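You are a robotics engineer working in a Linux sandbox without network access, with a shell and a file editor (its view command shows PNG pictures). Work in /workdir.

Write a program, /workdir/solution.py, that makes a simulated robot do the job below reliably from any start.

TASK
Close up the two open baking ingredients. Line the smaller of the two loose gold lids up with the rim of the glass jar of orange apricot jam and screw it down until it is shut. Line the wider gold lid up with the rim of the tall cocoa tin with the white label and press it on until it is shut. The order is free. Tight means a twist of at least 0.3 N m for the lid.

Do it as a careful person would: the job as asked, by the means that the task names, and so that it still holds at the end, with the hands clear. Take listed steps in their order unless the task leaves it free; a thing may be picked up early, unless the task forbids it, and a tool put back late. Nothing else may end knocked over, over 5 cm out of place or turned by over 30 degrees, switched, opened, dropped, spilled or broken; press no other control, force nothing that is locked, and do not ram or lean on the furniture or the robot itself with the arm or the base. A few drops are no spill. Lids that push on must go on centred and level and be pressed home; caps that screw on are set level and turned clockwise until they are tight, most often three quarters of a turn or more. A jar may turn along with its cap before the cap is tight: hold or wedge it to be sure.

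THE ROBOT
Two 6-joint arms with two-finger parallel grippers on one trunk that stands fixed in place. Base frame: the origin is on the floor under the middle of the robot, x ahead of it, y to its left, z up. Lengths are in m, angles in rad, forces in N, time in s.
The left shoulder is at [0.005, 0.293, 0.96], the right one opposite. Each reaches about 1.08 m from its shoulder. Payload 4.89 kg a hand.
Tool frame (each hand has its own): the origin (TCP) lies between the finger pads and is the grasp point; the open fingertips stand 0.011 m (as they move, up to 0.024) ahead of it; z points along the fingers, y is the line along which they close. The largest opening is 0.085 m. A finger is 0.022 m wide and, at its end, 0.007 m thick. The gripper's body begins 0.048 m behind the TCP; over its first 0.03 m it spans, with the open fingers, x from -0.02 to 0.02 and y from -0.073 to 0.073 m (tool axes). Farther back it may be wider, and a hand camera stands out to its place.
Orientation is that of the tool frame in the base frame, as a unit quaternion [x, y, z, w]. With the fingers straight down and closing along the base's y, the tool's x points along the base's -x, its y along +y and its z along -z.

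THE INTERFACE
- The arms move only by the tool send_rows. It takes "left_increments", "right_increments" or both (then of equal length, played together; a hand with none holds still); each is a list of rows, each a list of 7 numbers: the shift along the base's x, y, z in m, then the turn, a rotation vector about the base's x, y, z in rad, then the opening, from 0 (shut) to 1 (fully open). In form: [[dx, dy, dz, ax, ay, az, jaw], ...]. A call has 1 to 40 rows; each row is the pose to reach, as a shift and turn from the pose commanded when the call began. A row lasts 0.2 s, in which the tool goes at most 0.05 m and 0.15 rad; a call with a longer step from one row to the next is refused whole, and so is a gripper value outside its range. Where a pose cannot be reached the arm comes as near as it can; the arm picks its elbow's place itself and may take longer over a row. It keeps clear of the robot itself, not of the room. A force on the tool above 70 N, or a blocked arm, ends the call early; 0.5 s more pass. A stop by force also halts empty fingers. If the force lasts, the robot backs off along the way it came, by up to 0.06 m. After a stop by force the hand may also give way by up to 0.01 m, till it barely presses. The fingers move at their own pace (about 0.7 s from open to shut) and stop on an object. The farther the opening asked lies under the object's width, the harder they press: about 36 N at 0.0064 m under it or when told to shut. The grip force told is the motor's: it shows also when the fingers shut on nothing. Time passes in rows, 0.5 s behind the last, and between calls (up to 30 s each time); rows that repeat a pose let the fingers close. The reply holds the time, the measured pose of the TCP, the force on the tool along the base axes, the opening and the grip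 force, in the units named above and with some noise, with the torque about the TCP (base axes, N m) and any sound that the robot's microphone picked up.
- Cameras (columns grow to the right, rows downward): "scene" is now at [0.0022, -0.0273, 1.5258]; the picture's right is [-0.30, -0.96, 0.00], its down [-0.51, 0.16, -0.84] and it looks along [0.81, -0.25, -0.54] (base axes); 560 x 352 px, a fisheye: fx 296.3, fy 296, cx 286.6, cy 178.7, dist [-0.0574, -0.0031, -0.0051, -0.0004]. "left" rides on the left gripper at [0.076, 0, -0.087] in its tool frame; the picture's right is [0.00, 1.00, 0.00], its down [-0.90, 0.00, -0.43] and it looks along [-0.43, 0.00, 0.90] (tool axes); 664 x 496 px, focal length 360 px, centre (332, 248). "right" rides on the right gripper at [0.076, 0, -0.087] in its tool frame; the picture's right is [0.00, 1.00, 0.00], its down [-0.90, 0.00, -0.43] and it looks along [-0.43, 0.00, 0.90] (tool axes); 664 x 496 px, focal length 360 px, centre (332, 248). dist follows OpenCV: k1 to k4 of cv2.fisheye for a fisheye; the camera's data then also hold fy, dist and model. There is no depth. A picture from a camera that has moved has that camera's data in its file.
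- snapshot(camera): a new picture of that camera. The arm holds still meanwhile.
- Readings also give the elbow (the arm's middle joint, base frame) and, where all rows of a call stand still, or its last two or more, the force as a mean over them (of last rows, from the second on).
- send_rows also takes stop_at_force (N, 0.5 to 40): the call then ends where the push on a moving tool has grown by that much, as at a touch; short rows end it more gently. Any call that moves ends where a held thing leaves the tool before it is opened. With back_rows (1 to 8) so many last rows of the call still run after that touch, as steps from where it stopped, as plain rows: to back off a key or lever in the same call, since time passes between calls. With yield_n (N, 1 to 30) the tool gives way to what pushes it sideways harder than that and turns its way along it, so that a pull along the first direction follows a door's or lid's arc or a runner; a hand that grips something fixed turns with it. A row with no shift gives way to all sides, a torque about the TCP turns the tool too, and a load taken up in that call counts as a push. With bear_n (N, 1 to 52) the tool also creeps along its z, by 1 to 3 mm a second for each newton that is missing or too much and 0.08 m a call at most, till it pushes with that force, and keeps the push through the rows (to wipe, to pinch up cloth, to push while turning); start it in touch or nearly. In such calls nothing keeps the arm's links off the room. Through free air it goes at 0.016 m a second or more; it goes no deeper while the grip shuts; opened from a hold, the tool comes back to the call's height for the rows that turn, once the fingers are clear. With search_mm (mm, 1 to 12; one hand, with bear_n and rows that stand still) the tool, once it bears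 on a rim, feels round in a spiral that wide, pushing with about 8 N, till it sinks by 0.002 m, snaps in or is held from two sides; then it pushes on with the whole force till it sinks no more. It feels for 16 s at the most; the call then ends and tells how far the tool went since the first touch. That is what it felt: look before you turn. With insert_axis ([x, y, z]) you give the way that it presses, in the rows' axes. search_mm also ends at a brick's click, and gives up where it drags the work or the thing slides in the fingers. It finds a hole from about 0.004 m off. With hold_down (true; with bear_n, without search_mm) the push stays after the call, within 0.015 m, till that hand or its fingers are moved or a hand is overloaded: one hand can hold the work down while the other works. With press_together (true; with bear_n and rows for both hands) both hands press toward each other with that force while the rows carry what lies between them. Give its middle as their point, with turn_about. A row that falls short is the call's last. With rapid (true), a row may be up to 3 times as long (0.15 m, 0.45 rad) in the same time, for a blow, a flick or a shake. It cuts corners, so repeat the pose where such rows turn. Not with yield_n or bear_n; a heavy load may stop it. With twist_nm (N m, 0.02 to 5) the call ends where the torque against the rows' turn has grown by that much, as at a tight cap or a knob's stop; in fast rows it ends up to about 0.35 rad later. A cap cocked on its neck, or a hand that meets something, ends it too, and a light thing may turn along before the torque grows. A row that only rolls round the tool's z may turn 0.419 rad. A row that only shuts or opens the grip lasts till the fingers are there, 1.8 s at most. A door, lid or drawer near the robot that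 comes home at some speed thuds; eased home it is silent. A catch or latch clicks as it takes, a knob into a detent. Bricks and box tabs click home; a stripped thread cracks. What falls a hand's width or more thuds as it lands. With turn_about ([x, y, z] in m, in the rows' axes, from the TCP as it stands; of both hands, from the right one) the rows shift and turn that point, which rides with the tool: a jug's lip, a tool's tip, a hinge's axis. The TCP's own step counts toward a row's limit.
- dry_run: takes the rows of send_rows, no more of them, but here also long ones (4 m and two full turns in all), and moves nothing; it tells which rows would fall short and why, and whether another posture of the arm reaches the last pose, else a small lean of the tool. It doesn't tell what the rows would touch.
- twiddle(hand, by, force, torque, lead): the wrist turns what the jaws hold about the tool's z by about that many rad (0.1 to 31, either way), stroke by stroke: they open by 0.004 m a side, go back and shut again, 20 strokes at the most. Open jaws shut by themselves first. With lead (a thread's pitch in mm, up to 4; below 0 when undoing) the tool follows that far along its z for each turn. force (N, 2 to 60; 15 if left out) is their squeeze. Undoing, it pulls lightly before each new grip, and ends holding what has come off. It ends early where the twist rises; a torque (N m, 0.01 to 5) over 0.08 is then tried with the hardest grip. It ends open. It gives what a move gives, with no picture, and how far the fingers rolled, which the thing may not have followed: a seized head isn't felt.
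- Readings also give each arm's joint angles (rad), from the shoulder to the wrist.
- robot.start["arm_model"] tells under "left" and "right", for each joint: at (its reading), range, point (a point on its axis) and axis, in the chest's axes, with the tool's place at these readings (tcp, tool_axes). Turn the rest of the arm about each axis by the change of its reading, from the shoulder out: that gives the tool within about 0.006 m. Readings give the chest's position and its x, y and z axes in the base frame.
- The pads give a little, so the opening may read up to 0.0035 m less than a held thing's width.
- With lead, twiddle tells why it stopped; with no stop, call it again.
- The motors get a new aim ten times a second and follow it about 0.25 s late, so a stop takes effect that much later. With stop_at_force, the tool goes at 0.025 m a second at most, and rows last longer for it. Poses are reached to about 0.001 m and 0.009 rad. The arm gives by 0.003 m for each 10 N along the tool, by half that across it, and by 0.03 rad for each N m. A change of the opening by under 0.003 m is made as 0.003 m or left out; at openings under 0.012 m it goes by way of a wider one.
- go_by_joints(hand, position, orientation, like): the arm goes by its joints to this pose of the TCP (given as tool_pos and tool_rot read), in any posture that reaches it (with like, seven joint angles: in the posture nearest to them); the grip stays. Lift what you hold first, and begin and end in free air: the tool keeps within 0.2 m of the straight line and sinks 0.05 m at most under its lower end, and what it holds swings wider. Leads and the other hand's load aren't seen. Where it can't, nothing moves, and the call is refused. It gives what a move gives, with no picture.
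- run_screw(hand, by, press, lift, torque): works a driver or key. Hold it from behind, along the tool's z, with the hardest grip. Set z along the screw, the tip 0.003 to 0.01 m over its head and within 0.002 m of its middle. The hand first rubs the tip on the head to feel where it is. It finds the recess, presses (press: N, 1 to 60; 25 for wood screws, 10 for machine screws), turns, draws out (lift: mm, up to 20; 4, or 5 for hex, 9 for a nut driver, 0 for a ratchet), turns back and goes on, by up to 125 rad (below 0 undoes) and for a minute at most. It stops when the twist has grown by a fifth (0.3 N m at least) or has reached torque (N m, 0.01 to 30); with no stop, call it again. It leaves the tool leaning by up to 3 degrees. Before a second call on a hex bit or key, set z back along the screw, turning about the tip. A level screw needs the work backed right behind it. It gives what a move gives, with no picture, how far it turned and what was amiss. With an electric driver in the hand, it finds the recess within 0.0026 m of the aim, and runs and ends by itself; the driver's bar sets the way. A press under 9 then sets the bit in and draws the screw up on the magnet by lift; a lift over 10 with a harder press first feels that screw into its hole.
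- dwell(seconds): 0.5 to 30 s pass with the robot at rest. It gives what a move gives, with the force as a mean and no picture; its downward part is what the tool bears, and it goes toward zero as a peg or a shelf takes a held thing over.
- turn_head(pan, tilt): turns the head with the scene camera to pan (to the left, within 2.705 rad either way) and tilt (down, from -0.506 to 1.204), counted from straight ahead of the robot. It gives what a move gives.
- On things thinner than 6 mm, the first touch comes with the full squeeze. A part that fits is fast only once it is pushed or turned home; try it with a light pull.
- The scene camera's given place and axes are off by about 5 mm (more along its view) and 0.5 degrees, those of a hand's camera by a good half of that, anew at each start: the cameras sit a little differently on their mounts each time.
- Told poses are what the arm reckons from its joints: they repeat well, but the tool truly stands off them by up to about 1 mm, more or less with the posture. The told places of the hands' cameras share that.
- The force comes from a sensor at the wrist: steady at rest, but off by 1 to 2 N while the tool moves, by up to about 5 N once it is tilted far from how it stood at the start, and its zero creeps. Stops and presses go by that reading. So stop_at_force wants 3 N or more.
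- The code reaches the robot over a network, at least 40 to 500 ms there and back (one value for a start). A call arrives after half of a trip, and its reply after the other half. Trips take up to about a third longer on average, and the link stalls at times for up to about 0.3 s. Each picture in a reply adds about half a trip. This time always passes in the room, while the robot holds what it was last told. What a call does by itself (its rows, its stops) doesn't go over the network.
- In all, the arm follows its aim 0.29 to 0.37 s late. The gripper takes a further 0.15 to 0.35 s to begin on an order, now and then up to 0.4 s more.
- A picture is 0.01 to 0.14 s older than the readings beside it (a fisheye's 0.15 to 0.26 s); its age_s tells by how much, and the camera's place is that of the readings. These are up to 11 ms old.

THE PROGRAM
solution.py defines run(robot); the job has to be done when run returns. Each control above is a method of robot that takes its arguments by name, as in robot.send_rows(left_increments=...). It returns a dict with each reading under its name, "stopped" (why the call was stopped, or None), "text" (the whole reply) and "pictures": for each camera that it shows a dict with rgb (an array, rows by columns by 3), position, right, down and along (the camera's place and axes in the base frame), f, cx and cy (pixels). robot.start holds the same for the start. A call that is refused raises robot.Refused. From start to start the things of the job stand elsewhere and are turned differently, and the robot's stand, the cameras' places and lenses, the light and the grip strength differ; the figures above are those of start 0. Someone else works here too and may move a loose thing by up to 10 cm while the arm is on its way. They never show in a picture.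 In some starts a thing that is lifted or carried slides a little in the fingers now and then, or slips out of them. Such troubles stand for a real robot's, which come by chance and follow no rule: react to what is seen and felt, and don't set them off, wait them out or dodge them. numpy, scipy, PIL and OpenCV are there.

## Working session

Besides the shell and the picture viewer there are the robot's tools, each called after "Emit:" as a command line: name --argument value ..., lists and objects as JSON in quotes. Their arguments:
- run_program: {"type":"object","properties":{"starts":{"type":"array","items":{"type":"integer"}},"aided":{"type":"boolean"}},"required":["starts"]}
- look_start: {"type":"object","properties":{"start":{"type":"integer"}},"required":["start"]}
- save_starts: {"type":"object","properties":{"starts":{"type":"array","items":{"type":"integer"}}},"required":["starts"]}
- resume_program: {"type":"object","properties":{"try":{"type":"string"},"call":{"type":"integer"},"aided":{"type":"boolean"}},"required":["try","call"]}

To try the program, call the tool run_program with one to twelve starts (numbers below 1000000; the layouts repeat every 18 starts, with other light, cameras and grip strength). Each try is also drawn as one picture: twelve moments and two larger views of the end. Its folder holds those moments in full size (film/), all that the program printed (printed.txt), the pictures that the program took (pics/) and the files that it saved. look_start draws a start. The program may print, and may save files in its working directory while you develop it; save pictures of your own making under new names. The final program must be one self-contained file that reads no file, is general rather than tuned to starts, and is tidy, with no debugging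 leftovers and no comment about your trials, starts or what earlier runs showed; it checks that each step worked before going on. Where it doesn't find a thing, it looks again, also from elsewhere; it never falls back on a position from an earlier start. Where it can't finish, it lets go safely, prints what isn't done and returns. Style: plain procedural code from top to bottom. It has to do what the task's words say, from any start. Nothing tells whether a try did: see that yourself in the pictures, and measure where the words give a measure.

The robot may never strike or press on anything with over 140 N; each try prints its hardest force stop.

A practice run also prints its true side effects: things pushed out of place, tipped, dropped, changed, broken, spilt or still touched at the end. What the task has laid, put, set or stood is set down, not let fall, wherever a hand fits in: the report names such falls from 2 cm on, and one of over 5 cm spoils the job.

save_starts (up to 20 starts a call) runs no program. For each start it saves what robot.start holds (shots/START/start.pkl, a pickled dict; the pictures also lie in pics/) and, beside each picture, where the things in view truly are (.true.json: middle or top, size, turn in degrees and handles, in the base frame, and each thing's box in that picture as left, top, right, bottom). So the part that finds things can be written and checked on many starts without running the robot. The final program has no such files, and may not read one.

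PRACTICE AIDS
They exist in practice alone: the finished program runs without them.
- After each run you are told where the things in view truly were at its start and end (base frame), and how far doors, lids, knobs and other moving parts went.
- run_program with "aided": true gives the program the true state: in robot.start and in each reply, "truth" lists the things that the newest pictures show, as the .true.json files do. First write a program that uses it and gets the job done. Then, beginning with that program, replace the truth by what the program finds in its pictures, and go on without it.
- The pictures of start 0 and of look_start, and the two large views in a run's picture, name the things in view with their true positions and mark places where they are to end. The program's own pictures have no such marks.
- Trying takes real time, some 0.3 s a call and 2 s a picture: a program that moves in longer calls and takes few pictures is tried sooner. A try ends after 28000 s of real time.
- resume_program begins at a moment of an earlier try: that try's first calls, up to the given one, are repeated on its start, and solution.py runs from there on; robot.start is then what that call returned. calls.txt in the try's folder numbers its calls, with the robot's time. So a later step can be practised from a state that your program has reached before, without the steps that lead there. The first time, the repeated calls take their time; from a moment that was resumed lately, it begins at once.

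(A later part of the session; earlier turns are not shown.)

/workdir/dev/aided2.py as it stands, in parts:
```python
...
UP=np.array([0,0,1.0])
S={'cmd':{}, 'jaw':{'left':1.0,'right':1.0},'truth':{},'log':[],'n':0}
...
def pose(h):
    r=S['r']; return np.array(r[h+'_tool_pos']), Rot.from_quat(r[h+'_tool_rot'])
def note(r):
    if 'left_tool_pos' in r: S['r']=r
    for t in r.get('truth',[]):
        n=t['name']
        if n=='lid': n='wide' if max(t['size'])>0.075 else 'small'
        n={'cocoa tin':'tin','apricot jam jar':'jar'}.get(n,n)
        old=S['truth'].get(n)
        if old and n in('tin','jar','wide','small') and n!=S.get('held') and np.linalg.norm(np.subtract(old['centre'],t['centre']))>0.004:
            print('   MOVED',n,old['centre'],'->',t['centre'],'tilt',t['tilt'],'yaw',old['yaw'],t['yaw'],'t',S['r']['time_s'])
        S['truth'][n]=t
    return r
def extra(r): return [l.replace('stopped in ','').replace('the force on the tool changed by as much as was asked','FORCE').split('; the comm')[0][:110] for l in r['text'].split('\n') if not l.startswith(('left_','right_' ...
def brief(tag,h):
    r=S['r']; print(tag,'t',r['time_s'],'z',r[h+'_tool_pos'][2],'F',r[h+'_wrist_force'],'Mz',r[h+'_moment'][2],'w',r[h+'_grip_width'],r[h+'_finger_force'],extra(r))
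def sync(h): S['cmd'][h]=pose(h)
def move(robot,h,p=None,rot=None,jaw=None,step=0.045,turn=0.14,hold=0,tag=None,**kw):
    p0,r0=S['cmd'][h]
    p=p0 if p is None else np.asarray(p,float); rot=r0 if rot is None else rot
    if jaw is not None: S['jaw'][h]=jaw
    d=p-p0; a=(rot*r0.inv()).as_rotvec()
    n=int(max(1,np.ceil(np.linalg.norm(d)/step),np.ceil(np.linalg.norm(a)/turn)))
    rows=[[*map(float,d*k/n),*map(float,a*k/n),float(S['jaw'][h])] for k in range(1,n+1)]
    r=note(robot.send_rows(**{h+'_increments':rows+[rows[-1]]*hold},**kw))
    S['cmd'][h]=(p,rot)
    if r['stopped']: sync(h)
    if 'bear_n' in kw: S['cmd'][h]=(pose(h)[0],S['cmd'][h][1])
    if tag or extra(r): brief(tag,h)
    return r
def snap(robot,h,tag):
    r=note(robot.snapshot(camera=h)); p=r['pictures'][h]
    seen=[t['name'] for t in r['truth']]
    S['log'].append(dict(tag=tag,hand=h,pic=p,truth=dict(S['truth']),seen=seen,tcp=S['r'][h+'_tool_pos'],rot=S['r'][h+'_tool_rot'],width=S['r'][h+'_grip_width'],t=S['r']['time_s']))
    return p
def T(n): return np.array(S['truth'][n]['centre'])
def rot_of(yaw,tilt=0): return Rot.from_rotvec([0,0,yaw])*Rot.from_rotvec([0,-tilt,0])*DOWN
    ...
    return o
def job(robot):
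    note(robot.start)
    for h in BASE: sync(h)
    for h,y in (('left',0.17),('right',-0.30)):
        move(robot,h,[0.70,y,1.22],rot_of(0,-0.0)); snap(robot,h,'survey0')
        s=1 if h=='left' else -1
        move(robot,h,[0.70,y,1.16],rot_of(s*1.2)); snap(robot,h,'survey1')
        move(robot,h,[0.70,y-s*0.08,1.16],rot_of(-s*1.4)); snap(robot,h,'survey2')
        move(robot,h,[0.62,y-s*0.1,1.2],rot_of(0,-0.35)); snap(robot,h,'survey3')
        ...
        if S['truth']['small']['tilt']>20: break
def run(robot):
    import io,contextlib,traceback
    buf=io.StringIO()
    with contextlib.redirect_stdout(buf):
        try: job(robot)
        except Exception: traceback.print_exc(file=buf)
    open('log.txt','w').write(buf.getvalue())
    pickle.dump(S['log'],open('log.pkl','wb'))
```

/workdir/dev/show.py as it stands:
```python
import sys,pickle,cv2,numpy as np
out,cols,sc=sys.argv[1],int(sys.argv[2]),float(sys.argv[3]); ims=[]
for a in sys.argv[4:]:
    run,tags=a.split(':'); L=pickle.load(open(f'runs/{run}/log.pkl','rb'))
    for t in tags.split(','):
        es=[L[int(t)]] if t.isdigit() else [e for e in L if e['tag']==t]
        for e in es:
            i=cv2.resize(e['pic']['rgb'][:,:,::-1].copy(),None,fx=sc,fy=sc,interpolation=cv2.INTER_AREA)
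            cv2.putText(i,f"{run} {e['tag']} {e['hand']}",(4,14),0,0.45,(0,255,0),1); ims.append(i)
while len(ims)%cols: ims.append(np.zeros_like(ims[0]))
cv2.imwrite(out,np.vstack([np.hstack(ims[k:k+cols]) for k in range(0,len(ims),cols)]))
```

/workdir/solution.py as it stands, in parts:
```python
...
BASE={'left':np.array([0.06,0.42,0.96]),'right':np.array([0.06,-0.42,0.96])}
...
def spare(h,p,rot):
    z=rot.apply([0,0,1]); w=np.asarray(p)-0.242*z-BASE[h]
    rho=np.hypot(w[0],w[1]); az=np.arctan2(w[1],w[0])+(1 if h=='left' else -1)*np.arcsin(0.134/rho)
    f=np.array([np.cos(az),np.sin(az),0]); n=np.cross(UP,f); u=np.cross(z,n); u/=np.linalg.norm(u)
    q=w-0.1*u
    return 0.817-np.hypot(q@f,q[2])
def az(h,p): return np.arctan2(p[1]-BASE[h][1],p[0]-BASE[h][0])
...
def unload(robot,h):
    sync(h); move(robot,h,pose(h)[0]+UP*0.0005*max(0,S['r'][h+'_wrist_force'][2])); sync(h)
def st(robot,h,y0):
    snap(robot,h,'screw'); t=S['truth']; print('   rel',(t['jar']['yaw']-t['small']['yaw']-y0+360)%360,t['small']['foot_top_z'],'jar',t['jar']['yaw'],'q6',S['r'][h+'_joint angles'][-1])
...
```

View /workdir/m.png

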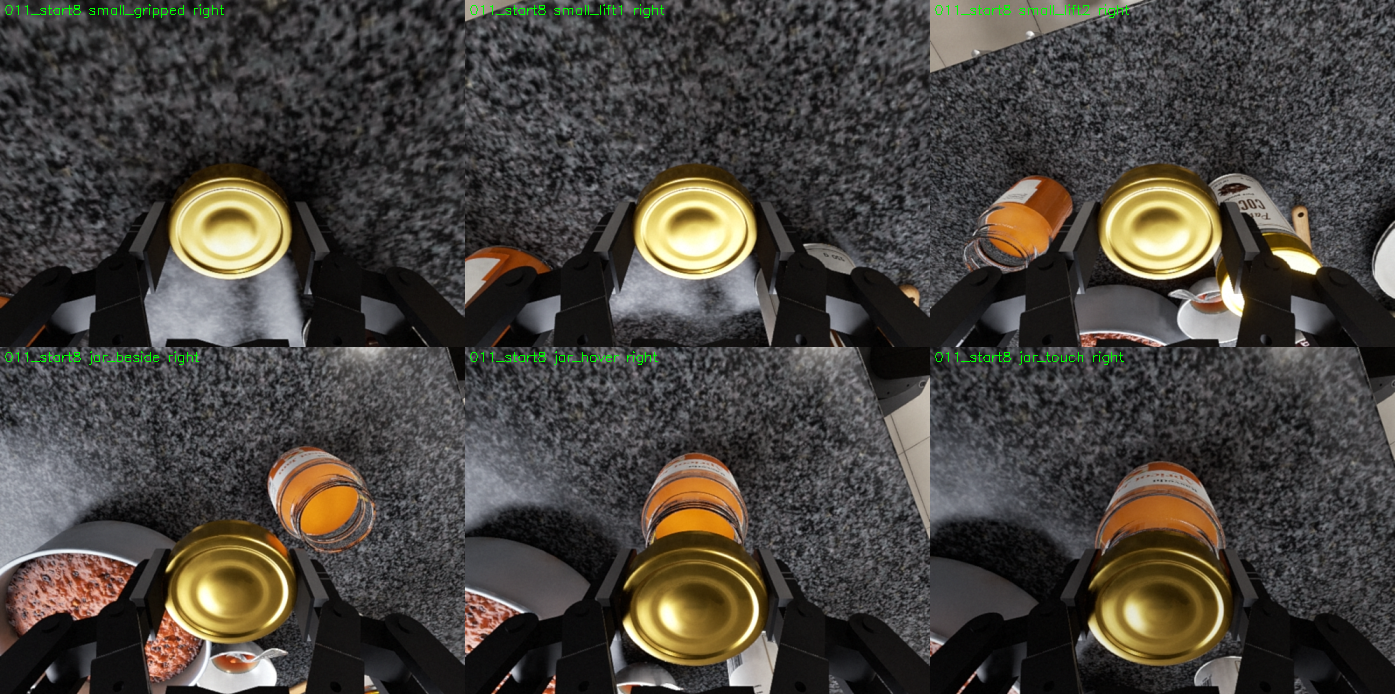

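```bash
cd /workdir; python3 - <<'E'
s=open('dev/aided2.py').read()
s=s[:s.index('def job(robot)')]
s=s.replace("    if tag or extra(r): brief(tag,h)","    if tag: brief(tag,h)")
open('dev/lib1.py','w').write(s)
s+='''
def run(robot):
    note(robot.start); h='left'; sync(h)
    c=T('wide'); move(robot,h,[c[0],c[1],1.08])
    for mode in ('bear','centre','slide'):
      for k,y in enumerate(np.radians([0,4,8,12,16])):
        c=T('wide'); y0=np.radians(S['truth']['wide']['yaw']+90)%(np.pi/4); y=y+y0-0.6
        f=np.array([np.cos(y),np.sin(y),0]); side=np.cross(UP,f)*0.0008*(-1)**k
        p=np.array([c[0],c[1],0])+side; out=[]
        if mode=='slide':
            move(robot,h,p-0.028*f+UP*0.94,rot_of(y),1); move(robot,h,p-0.028*f+UP*0.914,step=0.01)
            move(robot,h,p+UP*0.914,step=0.004)
        else:
            move(robot,h,p+UP*0.935,rot_of(y),1)
            if mode=='centre':
                move(robot,h,p+UP*0.927); move(robot,h,jaw=0,hold=1); move(robot,h,jaw=1,hold=1)
            r=move(robot,h,p+UP*0.914,step=0.003,stop_at_force=5); out.append(pose(h)[0][2])
            if r['stopped']:
                for n in (5,):
                    r=move(robot,h,p+UP*0.913,step=0.004); out.append((pose(h)[0][2],r[h+'_wrist_force'][2]))
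        if pose(h)[0][2]<0.918:
            move(robot,h,jaw=0,hold=1); out.append(S['r'][h+'_grip_width'])
        snap(robot,h,''); d=T('wide')-pose(h)[0]
        print(mode,k,np.round(np.hstack(out),4),'lid along',round(d@f*1e3,1),'yaw',S['truth']['wide']['yaw'])
        move(robot,h,jaw=1,hold=1); move(robot,h,p+UP*0.94); sync(h); snap(robot,h,'')
'''
open('solution.py','w').write(s.replace("print('   MOVED'","0 and print('   MOVED'"))
E
```

```text
(no output)
```

Emit:
run_program --starts '[0]' --aided true

```text
start 0: the program ran to its end; ended at 155 s after 130 calls; force stops 0; side effects: cocoa/cap is still touched; picture: runs/012_start0/film.png
truly, at the start (base frame, m): apricot jam jar middle [0.775, -0.369, 0.951], turned 165.0 degrees; cocoa tin middle [0.78, 0.02, 0.963], turned -90.0 degrees; lid middle [0.68, 0.13, 0.909], turned -90.0 degrees; lid middle [0.67, -0.04, 0.907], turned -90.0 degrees
truly, at the end (base frame, m): apricot jam jar middle [0.775, -0.369, 0.951], turned 165.0 degrees; cocoa tin middle [0.78, 0.02, 0.963], turned -90.0 degrees; lid middle [0.677, 0.13, 0.935], turned -60.0 degrees; lid middle [0.67, -0.04, 0.907], turned -90.0 degrees; pastry brush middle [0.912, 0.105, 0.906], turned 4.0 degrees; teaspoon middle [0.884, -0.049, 0.942], turned 23.0 degrees; side plate middle [0.908, 0.279, 0.916], turned -70.0 degrees; side plate middle [0.908, 0.28, 0.91], turned -90.0 degrees; small bowl middle [0.922, -0.033, 0.925], turned -90.0 degrees; top drawer middle [0.782, 0.4, 0.779], slid to 0.0 (shut 0.0, open 0.475); cherry dish middle [1.072, 0.095, 0.915], turned -90.0 degrees; second drawer middle [0.782, 0.4, 0.635], slid to 0.0 (shut 0.0, open 0.475)
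truly, parts that move: top drawer slides from 0 (shut) to 475 (open) mm: 0 at the start, 0 to 0 on the way, 0 at the end; second drawer slides from 0 (shut) to 475 (open) mm: 0 at the start, 0 to 0 on the way, 0 at the end; left middle cupboard door turns from 0 (shut) to 108 (open) degrees: 0 at the start, 0 to 0 on the way, 0 at the end
bear 0 [0.9139 0.084 ] lid along 1.0 yaw -90.0
bear 1 [0.9143 0.0848] lid along -0.8 yaw -90.0
bear 2 [0.9255 0.9129 0.7    0.0852] lid along -0.1 yaw -89.0
bear 3 [ 0.9259  0.9241 22.3   ] lid along -0.0 yaw -89.0
bear 4 [ 0.9253  0.9236 21.3   ] lid along -0.3 yaw -89.0
centre 0 [0.9146 0.084 ] lid along 1.0 yaw -89.0
centre 1 [0.9143 0.0844] lid along -0.9 yaw -88.0
centre 2 [0.9238 0.9129 0.5    0.0852] lid along 0.0 yaw -86.0
centre 3 [0.924  0.9158 4.9    0.0855] lid along -0.3 yaw -87.0
centre 4 [0.9156 0.9149 3.8    0.0855] lid along -0.5 yaw -83.0
slide 0 [0.0855] lid along -0.7 yaw -95.0
slide 1 [0.0855] lid along -0.3 yaw -59.0
slide 2 [0.0855] lid along -1.3 yaw -63.0
slide 3 [0.0855] lid along -0.7 yaw -64.0
slide 4 [0.0855] lid along -0.6 yaw -60.0
```

```bash
cd /workdir; cat dev/lib1.py - > solution.py <<'E'
def run(robot):
    note(robot.start); sync('left'); sync('right'); h='right'; S['jaw'][h]=0
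    snap(robot,h,''); y0=255
    unload(robot,h); move(robot,h,jaw=0.87,hold=1); c=T('jar')
    a=az('left',c)+np.arcsin(0.134/np.linalg.norm((c-BASE['left'])[:2]))
    move(robot,h,[c[0],c[1],1.013],rot_of(a+0.8)); 
    rot=rot_of(a,np.radians(60)); z=rot.apply([0,0,1]); f=np.array([np.cos(a),np.sin(a),0])
    g=np.array([c[0],c[1],0.95])-0.008*z
    print(spare('left',g,rot))
    move(robot,'left',g-0.12*f+UP*0.17,rot,1,tag='above')
    move(robot,'left',g-0.08*f,rot,1,stop_at_force=6,tag='before'); snap(robot,'left','before')
    move(robot,'left',g,rot,1,step=0.005,stop_at_force=5,tag='in')
    move(robot,'left',jaw=0,hold=1,tag='hold'); snap(robot,'left','hold'); snap(robot,'scene','') if 0 else robot.snapshot(camera='scene')
    print(S['r']['left_joint angles'],S['r']['left_elbow'])
    for k in range(3):
        move(robot,h,jaw=0,hold=1,tag='grip')
        r=move(robot,h,rot=rot_of(a-0.8),turn=0.06,bear_n=6,twist_nm=0.6,tag='turn'); st(robot,h,y0); brief('L','left')
        if r['stopped']: break
        unload(robot,h); move(robot,h,jaw=0.87,hold=1); move(robot,h,rot=rot_of(a+0.8),tag='back')
    for k in range(4):
        sync(h); move(robot,h,rot=Rot.from_rotvec([0,0,-0.08])*S['cmd'][h][1],turn=0.03,tag='more'); st(robot,h,y0)
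E
```

```text
(no output)
```

Emit:
resume_program --try "004_start0" --call 39 --aided true

```text
start 0: the program ran to its end; ended at 123 s after 28 calls; force stops 0; side effects: jam is still touched; jam/cap is still touched; picture: runs/013_start0/film.png
truly, at the start (base frame, m): apricot jam jar middle [0.775, -0.369, 0.951], turned 165.0 degrees; cocoa tin middle [0.78, 0.02, 0.963], turned -90.0 degrees; lid middle [0.68, 0.13, 0.909], turned -90.0 degrees; lid middle [0.67, -0.04, 0.907], turned -90.0 degrees
truly, at the end (base frame, m): apricot jam jar middle [0.775, -0.366, 0.952], turned 151.0 degrees; cocoa tin middle [0.78, 0.02, 0.963], turned -90.0 degrees; lid middle [0.775, -0.366, 1.0], turned -15.0 degrees; fruit cake middle [0.986, -0.2, 0.93]; cake tin middle [0.985, -0.2, 0.937], turned -90.0 degrees; baking paper middle [0.998, -0.63, 0.9], its own corners [[0.805, -0.469, 0.901], [0.811, -0.799, 0.9], [1.191, -0.791, 0.901], [1.184, -0.461, 0.9]], 100% lying open; small bowl middle [0.922, -0.033, 0.925], turned -90.0 degrees; lid middle [0.78, 0.02, 1.02], turned -90.0 degrees
0.0289238683478098
above t 78.9 z 1.1247 F [0.1, -1.2, -0.9] Mz 0.06 w 0.0848 0.1 []
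before t 86.7 z 0.955 F [-0.1, -1.6, -0.5] Mz 0.13 w 0.0848 0.0 []
in t 91.9 z 0.9546 F [-0.1, -0.3, -1.0] Mz 0.0 w 0.0848 0.2 []
hold t 94.1 z 0.9548 F [0.3, -0.7, 2.0] Mz -0.03 w 0.0696 35.4 []
[0.705, 1.276, 0.0, 0.539, 2.864, 1.569, -0.002] [0.365, 0.1512, 1.0841]
grip t 96.4 z 1.0133 F [1.2, 0.1, -0.9] Mz 0.01 w 0.0608 35.5 []
turn t 102.6 z 1.0125 F [-4.5, 1.0, 7.7] Mz 0.04 w 0.0608 35.9 []
   rel 222.0 [0.993, 1.007] jar 153.0 q6 1.396
L t 102.6 z 0.9548 F [2.8, -1.0, 4.2] Mz -0.03 w 0.0696 35.5 []
back t 108.5 z 1.0132 F [0.6, 0.4, -0.5] Mz -0.01 w 0.0736 0.0 []
grip t 110.9 z 1.0133 F [0.8, 0.5, 2.1] Mz 0.0 w 0.0608 35.8 []
turn t 116.5 z 1.0128 F [-1.2, 0.3, 0.6] Mz 0.23 w 0.0608 35.4 ['row 17 (right hand): the torque grew by the amount asked']
   rel 271.0 [0.992, 1.007] jar 152.0 q6 0.656
L t 116.5 z 0.9548 F [1.2, -0.2, 2.1] Mz -0.27 w 0.0696 35.7 ['row 17 (right hand): the torque grew by the amount asked']
more t 118.1 z 1.0127 F [0.2, -1.3, -0.6] Mz 1.25 w 0.0608 35.7 []
   rel 271.0 [0.992, 1.007] jar 150.0 q6 0.698
more t 119.8 z 1.0131 F [-4.2, 1.7, 1.2] Mz 1.15 w 0.0612 36.1 []
   rel 271.0 [0.992, 1.007] jar 150.0 q6 0.778
more t 121.4 z 1.0128 F [0.7, -1.4, 1.4] Mz 0.89 w 0.0612 36.0 []
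   rel 270.0 [0.992, 1.007] jar 150.0 q6 0.869
more t 123.1 z 1.0129 F [-1.7, 3.2, 0.0] Mz 0.69 w 0.0608 35.3 []
   rel 271.0 [0.992, 1.007] jar 151.0 q6 0.958
```

```bash
cd /workdir; ls runs/013_start0/film runs/013_start0/pics | tr '\n' ' '; python3 -c "
import cv2,glob,numpy as np
a=cv2.imread(sorted(glob.glob('runs/013_start0/film/*'))[-1]); b=cv2.imread(sorted(glob.glob('runs/013_start0/film/*'))[-2]); c=cv2.imread(sorted(glob.glob('runs/013_start0/pics/*scene.png'))[-1]);print(a.shape,b.shape)
f=lambda i:cv2.resize(i,(int(i.shape[1]*400/i.shape[0]),400))
cv2.imwrite('m.png',np.hstack([f(a),f(b),f(c[60:260,150:400])]))"
```

```text
runs/013_start0/film: 00_54s.png 01_60s.png 02_66s.png 03_75s.png 04_87s.png 05_92s.png 06_95s.png 07_103s.png 08_109s.png 09_116s.png 10_123s.png 11_123s.png  runs/013_start0/pics: 053_right.json 053_right.png 061_left.json 061_left.png 065_left.json 065_left.png 066_scene.json 066_scene.png 070_right.json 070_right.png 078_right.json 078_right.png 080_right.json 080_right.png 082_right.json 082_right.png 084_right.json 084_right.png 087_right.json 087_right.png (400, 640, 3) (400, 640, 3)
```

View /workdir/m.png

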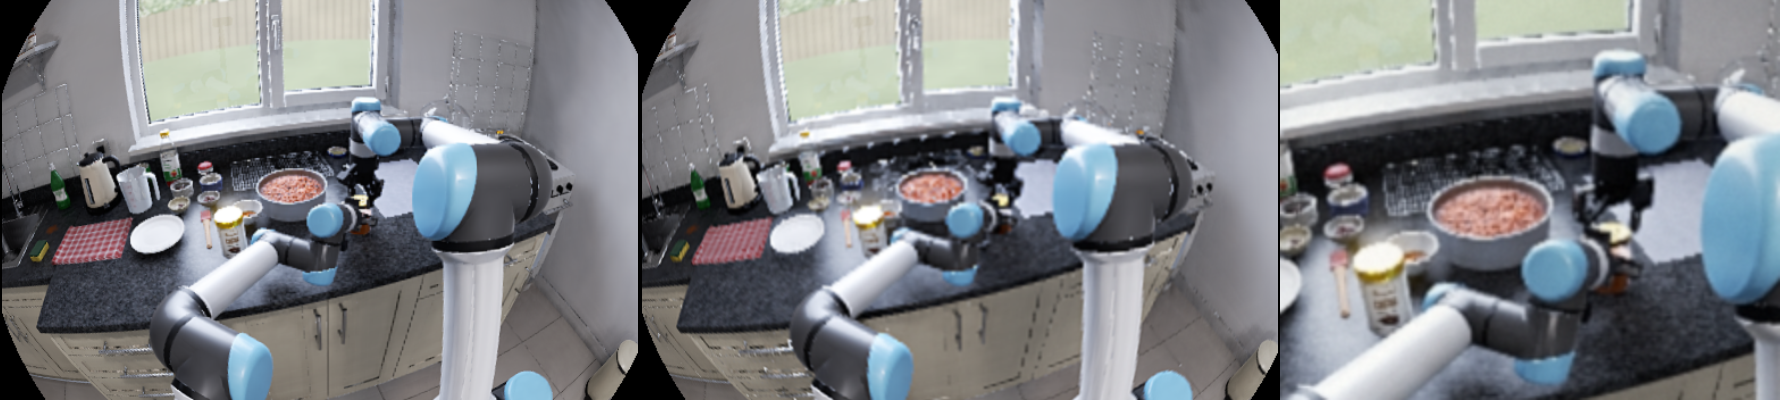

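```bash
cd /workdir; python3 dev/show.py m.png 4 0.55 011_start10:0,1,2,3,4,5,6,7 011_start12:0,3,4,7 011_start13:0,3,4,7
```

```text
(no output)
```

View /workdir/m.png

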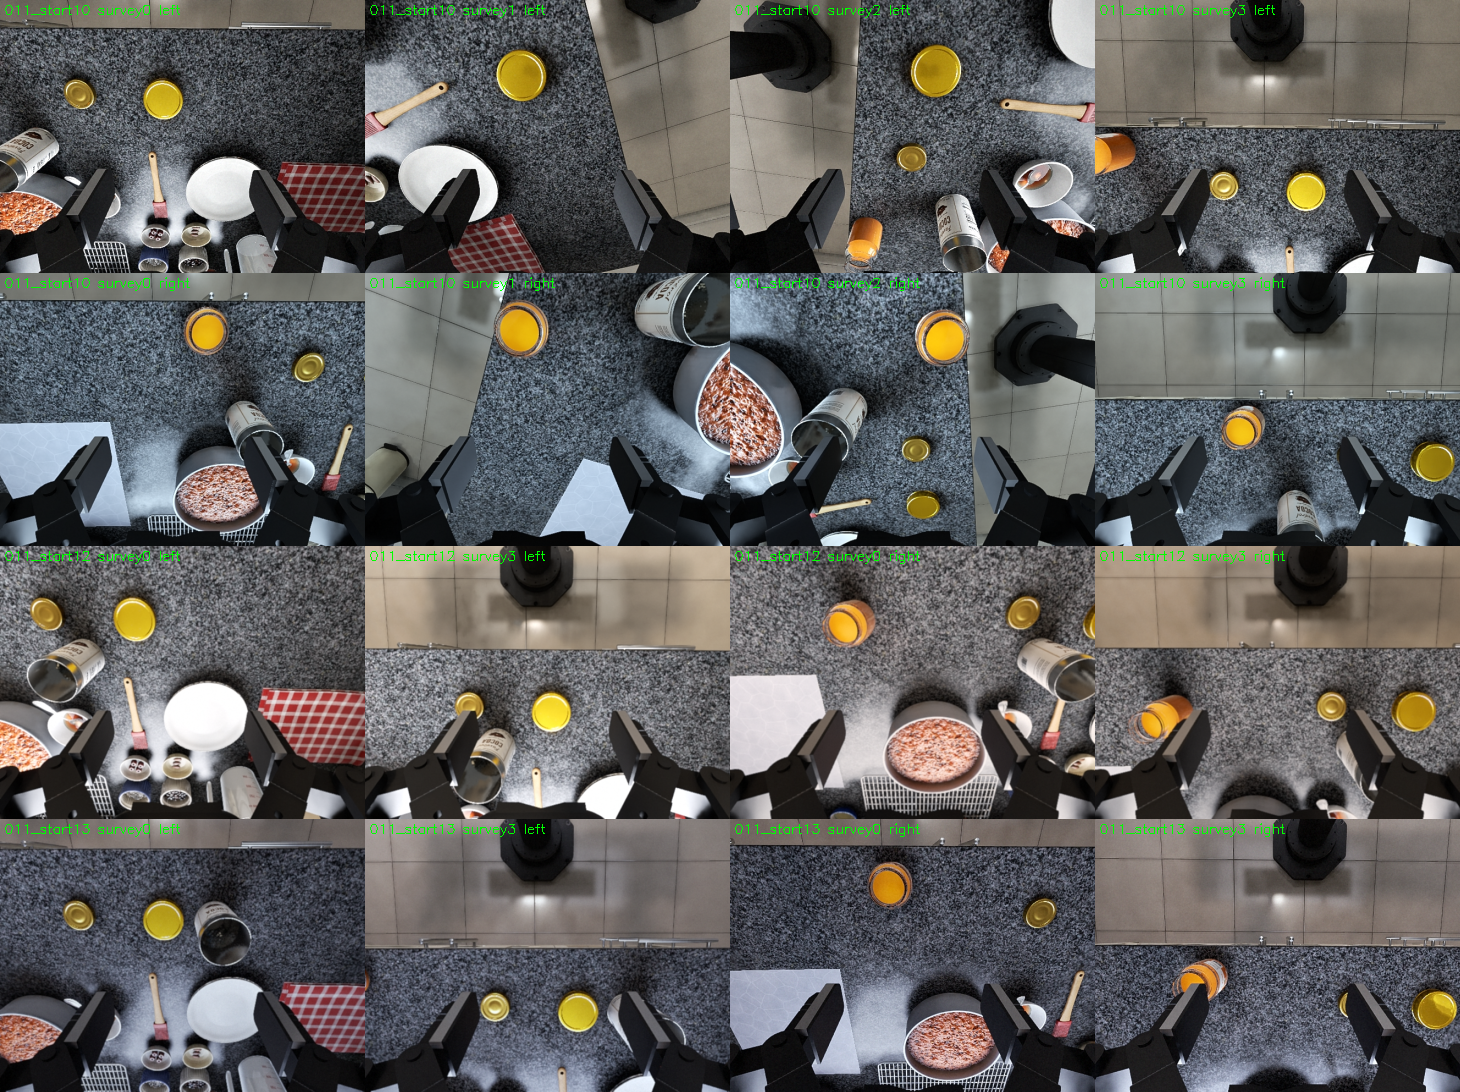

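```bash
cd /workdir; ls; ls runs | head -80; cat dev/lib1.py; cat dev/lib0.py; nproc; free -g
```

```text
dev
m.png
m2.png
pics
runs
scene_m0.png
scene_m1.png
shots
solution.py
start0
tab.py
002_start0
003_start0
004_start0
005_start0
006_start0
007_start1
007_start4
008_start4
009_start4
010_start4
011_start1
011_start10
011_start11
011_start12
011_start13
011_start2
011_start3
011_start5
011_start6
011_start7
011_start8
011_start9
012_start0
013_start0
import numpy as np, pickle
from scipy.spatial.transform import Rotation as Rot
DOWN = Rot.from_quat([0,1,0,0])
UP=np.array([0,0,1.0])
S={'cmd':{}, 'jaw':{'left':1.0,'right':1.0},'truth':{},'log':[],'n':0}
BASE={'left':np.array([0.06,0.42,0.96]),'right':np.array([0.06,-0.42,0.96])}
def pose(h):
    r=S['r']; return np.array(r[h+'_tool_pos']), Rot.from_quat(r[h+'_tool_rot'])
def note(r):
    if 'left_tool_pos' in r: S['r']=r
    for t in r.get('truth',[]):
        n=t['name']
        if n=='lid': n='wide' if max(t['size'])>0.075 else 'small'
        n={'cocoa tin':'tin','apricot jam jar':'jar'}.get(n,n)
        old=S['truth'].get(n)
        if old and n in('tin','jar','wide','small') and n!=S.get('held') and np.linalg.norm(np.subtract(old['centre'],t['centre']))>0.004:
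            print('   MOVED',n,old['centre'],'->',t['centre'],'tilt',t['tilt'],'yaw',old['yaw'],t['yaw'],'t',S['r']['time_s'])
        S['truth'][n]=t
    return r
def extra(r): return [l.replace('stopped in ','').replace('the force on the tool changed by as much as was asked','FORCE').split('; the comm')[0][:110] for l in r['text'].split('\n') if not l.startswith(('left_','right_','chest','head','time_s','left joints','right joints'))]
def brief(tag,h):
    r=S['r']; print(tag,'t',r['time_s'],'z',r[h+'_tool_pos'][2],'F',r[h+'_wrist_force'],'Mz',r[h+'_moment'][2],'w',r[h+'_grip_width'],r[h+'_finger_force'],extra(r))
def sync(h): S['cmd'][h]=pose(h)
def move(robot,h,p=None,rot=None,jaw=None,step=0.045,turn=0.14,hold=0,tag=None,**kw):
    p0,r0=S['cmd'][h]
    p=p0 if p is None else np.asarray(p,float); rot=r0 if rot is None else rot
    if jaw is not None: S['jaw'][h]=jaw
    d=p-p0; a=(rot*r0.inv()).as_rotvec()
    n=int(max(1,np.ceil(np.linalg.norm(d)/step),np.ceil(np.linalg.norm(a)/turn)))
    rows=[[*map(float,d*k/n),*map(float,a*k/n),float(S['jaw'][h])] for k in range(1,n+1)]
    r=note(robot.send_rows(**{h+'_increments':rows+[rows[-1]]*hold},**kw))
    S['cmd'][h]=(p,rot)
    if r['stopped']: sync(h)
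    if 'bear_n' in kw: S['cmd'][h]=(pose(h)[0],S['cmd'][h][1])
    if tag: brief(tag,h)
    return r
def snap(robot,h,tag):
    r=note(robot.snapshot(camera=h)); p=r['pictures'][h]
    seen=[t['name'] for t in r['truth']]
    S['log'].append(dict(tag=tag,hand=h,pic=p,truth=dict(S['truth']),seen=seen,tcp=S['r'][h+'_tool_pos'],rot=S['r'][h+'_tool_rot'],width=S['r'][h+'_grip_width'],t=S['r']['time_s']))
    return p
def T(n): return np.array(S['truth'][n]['centre'])
def rot_of(yaw,tilt=0): return Rot.from_rotvec([0,0,yaw])*Rot.from_rotvec([0,-tilt,0])*DOWN
def spare(h,p,rot):
    z=rot.apply([0,0,1]); w=np.asarray(p)-0.242*z-BASE[h]
    rho=np.hypot(w[0],w[1]); az=np.arctan2(w[1],w[0])+(1 if h=='left' else -1)*np.arcsin(0.134/rho)
    f=np.array([np.cos(az),np.sin(az),0]); n=np.cross(UP,f); u=np.cross(z,n); u/=np.linalg.norm(u)
    q=w-0.1*u
    return 0.817-np.hypot(q@f,q[2])
def az(h,p): return np.arctan2(p[1]-BASE[h][1],p[0]-BASE[h][0])
def inhand(h,n):
    p,r=pose(h); t=S['truth'][n]; print('   inhand',n,np.round((T(n)-p)*1e3,1),'tilt',t['tilt'],'w',S['r'][h+'_grip_width'],S['r'][h+'_finger_force'],'t',S['r']['time_s']); return T(n)-p
HOME={'left':[0.45,0.3,1.2],'right':[0.45,-0.4,1.2]}
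HULL=np.array([[x,y,z] for x in(-0.011,0.011) for y in(-0.05,0.05) for z in(0.012,-0.015)]+[[x,y,z] for x in(-0.02,0.02) for y in(-0.075,-0.04,0.04,0.075) for z in(-0.025,-0.08)]+[[0.042*np.cos(a),0.042*np.sin(a),z] for a in np.arange(12)*np.pi/6 for z in(-0.07,-0.12)]+[[x,y,z] for x in(-0.058,0.06,0.08,0.108) for y in(-0.02,0.02) for z in(-0.07,-0.11)])
def clear(p,rot,skip):
    q=p+rot.apply(HULL); c=1
    for n in('tin','jar','wide','small'):
        if n==skip: continue
        t=S['truth'][n]; m=q[:,2]<t['foot_top_z'][1]+0.015
        if m.any(): c=min(c,(np.hypot(*(q[m,:2]-t['centre'][:2]).T)-t['size'][0]/2).min())
    return c
def unload(robot,h):
    sync(h); move(robot,h,pose(h)[0]+UP*0.0005*max(0,S['r'][h+'_wrist_force'][2])); sync(h)
def st(robot,h,y0):
    snap(robot,h,'screw'); t=S['truth']; print('   rel',(t['jar']['yaw']-t['small']['yaw']-y0+360)%360,t['small']['foot_top_z'],'jar',t['jar']['yaw'],'q6',S['r'][h+'_joint angles'][-1])
def fetch(robot,h,n,goal,tilt,yaw):
    fwd=np.array([np.cos(yaw),np.sin(yaw),0])
    for k in range(4):
        c=T(n)
        y=max(az(h,c)+np.radians(np.arange(-90,91,10)),key=lambda y:min(0.03,clear(np.array([c[0],c[1],0.92]),rot_of(y,tilt),n))-0.003*abs(y-az(h,c))+10*min(0,spare(h,[c[0],c[1],1.08],rot_of(y,tilt))-0.01))
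        rot=rot_of(y,tilt)
        move(robot,h,[c[0],c[1],1.08],rot,1); snap(robot,h,n+'_high')
        if np.linalg.norm(T(n)-c)>0.004: continue
        move(robot,h,[c[0],c[1],0.97],rot); snap(robot,h,n+'_mid')
        if np.linalg.norm(T(n)-c)>0.004:
            move(robot,h,[c[0],c[1],1.08]); continue
        move(robot,h,[c[0],c[1],0.94],rot); snap(robot,h,n+'_low')
        if np.linalg.norm(T(n)-c)>0.004:
            move(robot,h,[c[0],c[1],1.08]); continue
        break
    if n=='wide':
        move(robot,h,[c[0],c[1],0.915],step=0.002,stop_at_force=4,tag='down')
        move(robot,h,S['cmd'][h][0]+UP*0.002,jaw=0,hold=2,tag='grip')
    else:
        move(robot,h,[c[0],c[1],0.9195],jaw=0.9,step=0.005,stop_at_force=4)
        move(robot,h,jaw=0,hold=2,tag='grip')
    S['held']=n
    snap(robot,h,n+'_gripped'); inhand(h,n)
    move(robot,h,[c[0],c[1],0.96],step=0.02); snap(robot,h,n+'_lift1'); o=inhand(h,n)
    if np.linalg.norm(o)>0.04: return None
    move(robot,h,[c[0],c[1],1.08]); snap(robot,h,n+'_lift2'); o=inhand(h,n)
    if np.linalg.norm(o)>0.04: return None
    top=S['truth'][goal]['foot_top_z'][1]
    for k in range(3):
        g=T(goal)
        side=np.cross(UP,fwd)*(1 if h=='left' else -1)
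        move(robot,h,np.array([g[0],g[1],1.075])+0.075*side,rot_of(yaw,tilt)); snap(robot,h,goal+'_beside'); o=inhand(h,n)
        if np.linalg.norm(o)>0.04: return None
        if np.linalg.norm(T(goal)-g)>0.004: continue
        move(robot,h,np.array([g[0],g[1],top+0.03])-o); snap(robot,h,goal+'_hover'); o=inhand(h,n)
        if np.linalg.norm(o)>0.04: return None
        if np.linalg.norm(T(goal)-g)<0.004: break
    g=T(goal)
    move(robot,h,np.array([g[0],g[1],top+0.018])-o)
    move(robot,h,np.array([g[0],g[1],top-0.015])-o,step=0.002,stop_at_force=4,tag='touch')
    snap(robot,h,goal+'_touch'); o=inhand(h,n); print('   lid-goal',np.round((T(n)-T(goal))*1e3))
    if np.linalg.norm(o)>0.04: return None
    return o
import numpy as np, pickle, time
from scipy.spatial.transform import Rotation as Rot
DOWN = Rot.from_quat([0,1,0,0])
S = {}
def pose(hand):
    r=S['r']; return np.array(r[hand+'_tool_pos']), Rot.from_quat(r[hand+'_tool_rot'])
def note(r, show=False):
    S['r']=r
    if 'truth' in r:
        for t in r['truth']:
            n=t['name']
            if n=='lid': n='wide' if max(t['size'])>0.075 else 'small'
            S.setdefault('truth',{})[n]=t
    if show: print(r['text'])
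    return r
def brief(tag,hand):
    r=S['r']
    print(tag, 't',r['time_s'], r[hand+'_tool_pos'], r[hand+'_tool_rot'], 'F',r[hand+'_wrist_force'],'M',r[hand+'_moment'],'w',r[hand+'_grip_width'],r[hand+'_finger_force'],[l for l in r['text'].split('\n') if not l.startswith(('left_','right_','chest','head','time_s','left joints','right joints'))])
def rows_to(hand,p,rot,jaw,step=0.045,turn=0.14,hold=0):
    p0,r0=pose(hand)
    d=np.asarray(p,float)-p0 if p is not None else np.zeros(3)
    a=(rot*r0.inv()).as_rotvec() if rot is not None else np.zeros(3)
    n=int(max(1,np.ceil(np.linalg.norm(d)/step),np.ceil(np.linalg.norm(a)/turn)))
    rows=[[*(d*k/n),*(a*k/n),jaw] for k in range(1,n+1)]
    return [[float(x) for x in r] for r in rows+[rows[-1]]*hold]
def move(robot,hand,p,rot,jaw,step=0.045,turn=0.14,hold=0,tag='',**kw):
    rows=rows_to(hand,p,rot,jaw,step,turn,hold)
    r=note(robot.send_rows(**{hand+'_increments':rows},**kw))
    brief(tag,hand)
    return r
def snap(robot,cam,name=None):
    r=robot.snapshot(camera=cam)
    if 'truth' in r:
        keep=S['r']; note(r); 
        if 'left_tool_pos' not in r: S['r']=keep
    p=r['pictures'][cam]
    if name: pickle.dump((p,dict(S.get('truth',{})),{k:v for k,v in S['r'].items() if k!='pictures'}),open(name+'.pkl','wb'))
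    return p
def yawed(a): return Rot.from_rotvec([0,0,a])*DOWN
def T(n): return np.array(S['truth'][n]['centre'])

def tr(n):
    t=S['truth'][n]; print('   TRUE',n,t['centre'],t['yaw'],t['tilt'],t['foot_top_z'])
def still(robot,hand,jaw,n=3,tag='',**kw):
    r=note(robot.send_rows(**{hand+'_increments':[[0,0,0,0,0,0,jaw]]*n},**kw)); brief(tag,hand); return r
def rel(robot,hand,d,a,jaw,n=1,tag='',hold=0,**kw):
    rows=[[*(np.array(d,float)*k/n),*(np.array(a,float)*k/n),jaw] for k in range(1,n+1)]
    rows=[[float(x) for x in r] for r in rows+[rows[-1]]*hold]
    r=note(robot.send_rows(**{hand+'_increments':rows},**kw)); brief(tag,hand); return r
2
               total        used        free      shared  buff/cache   available
Mem:               3           0           3           0           0           3
Swap:              0           0           0
```

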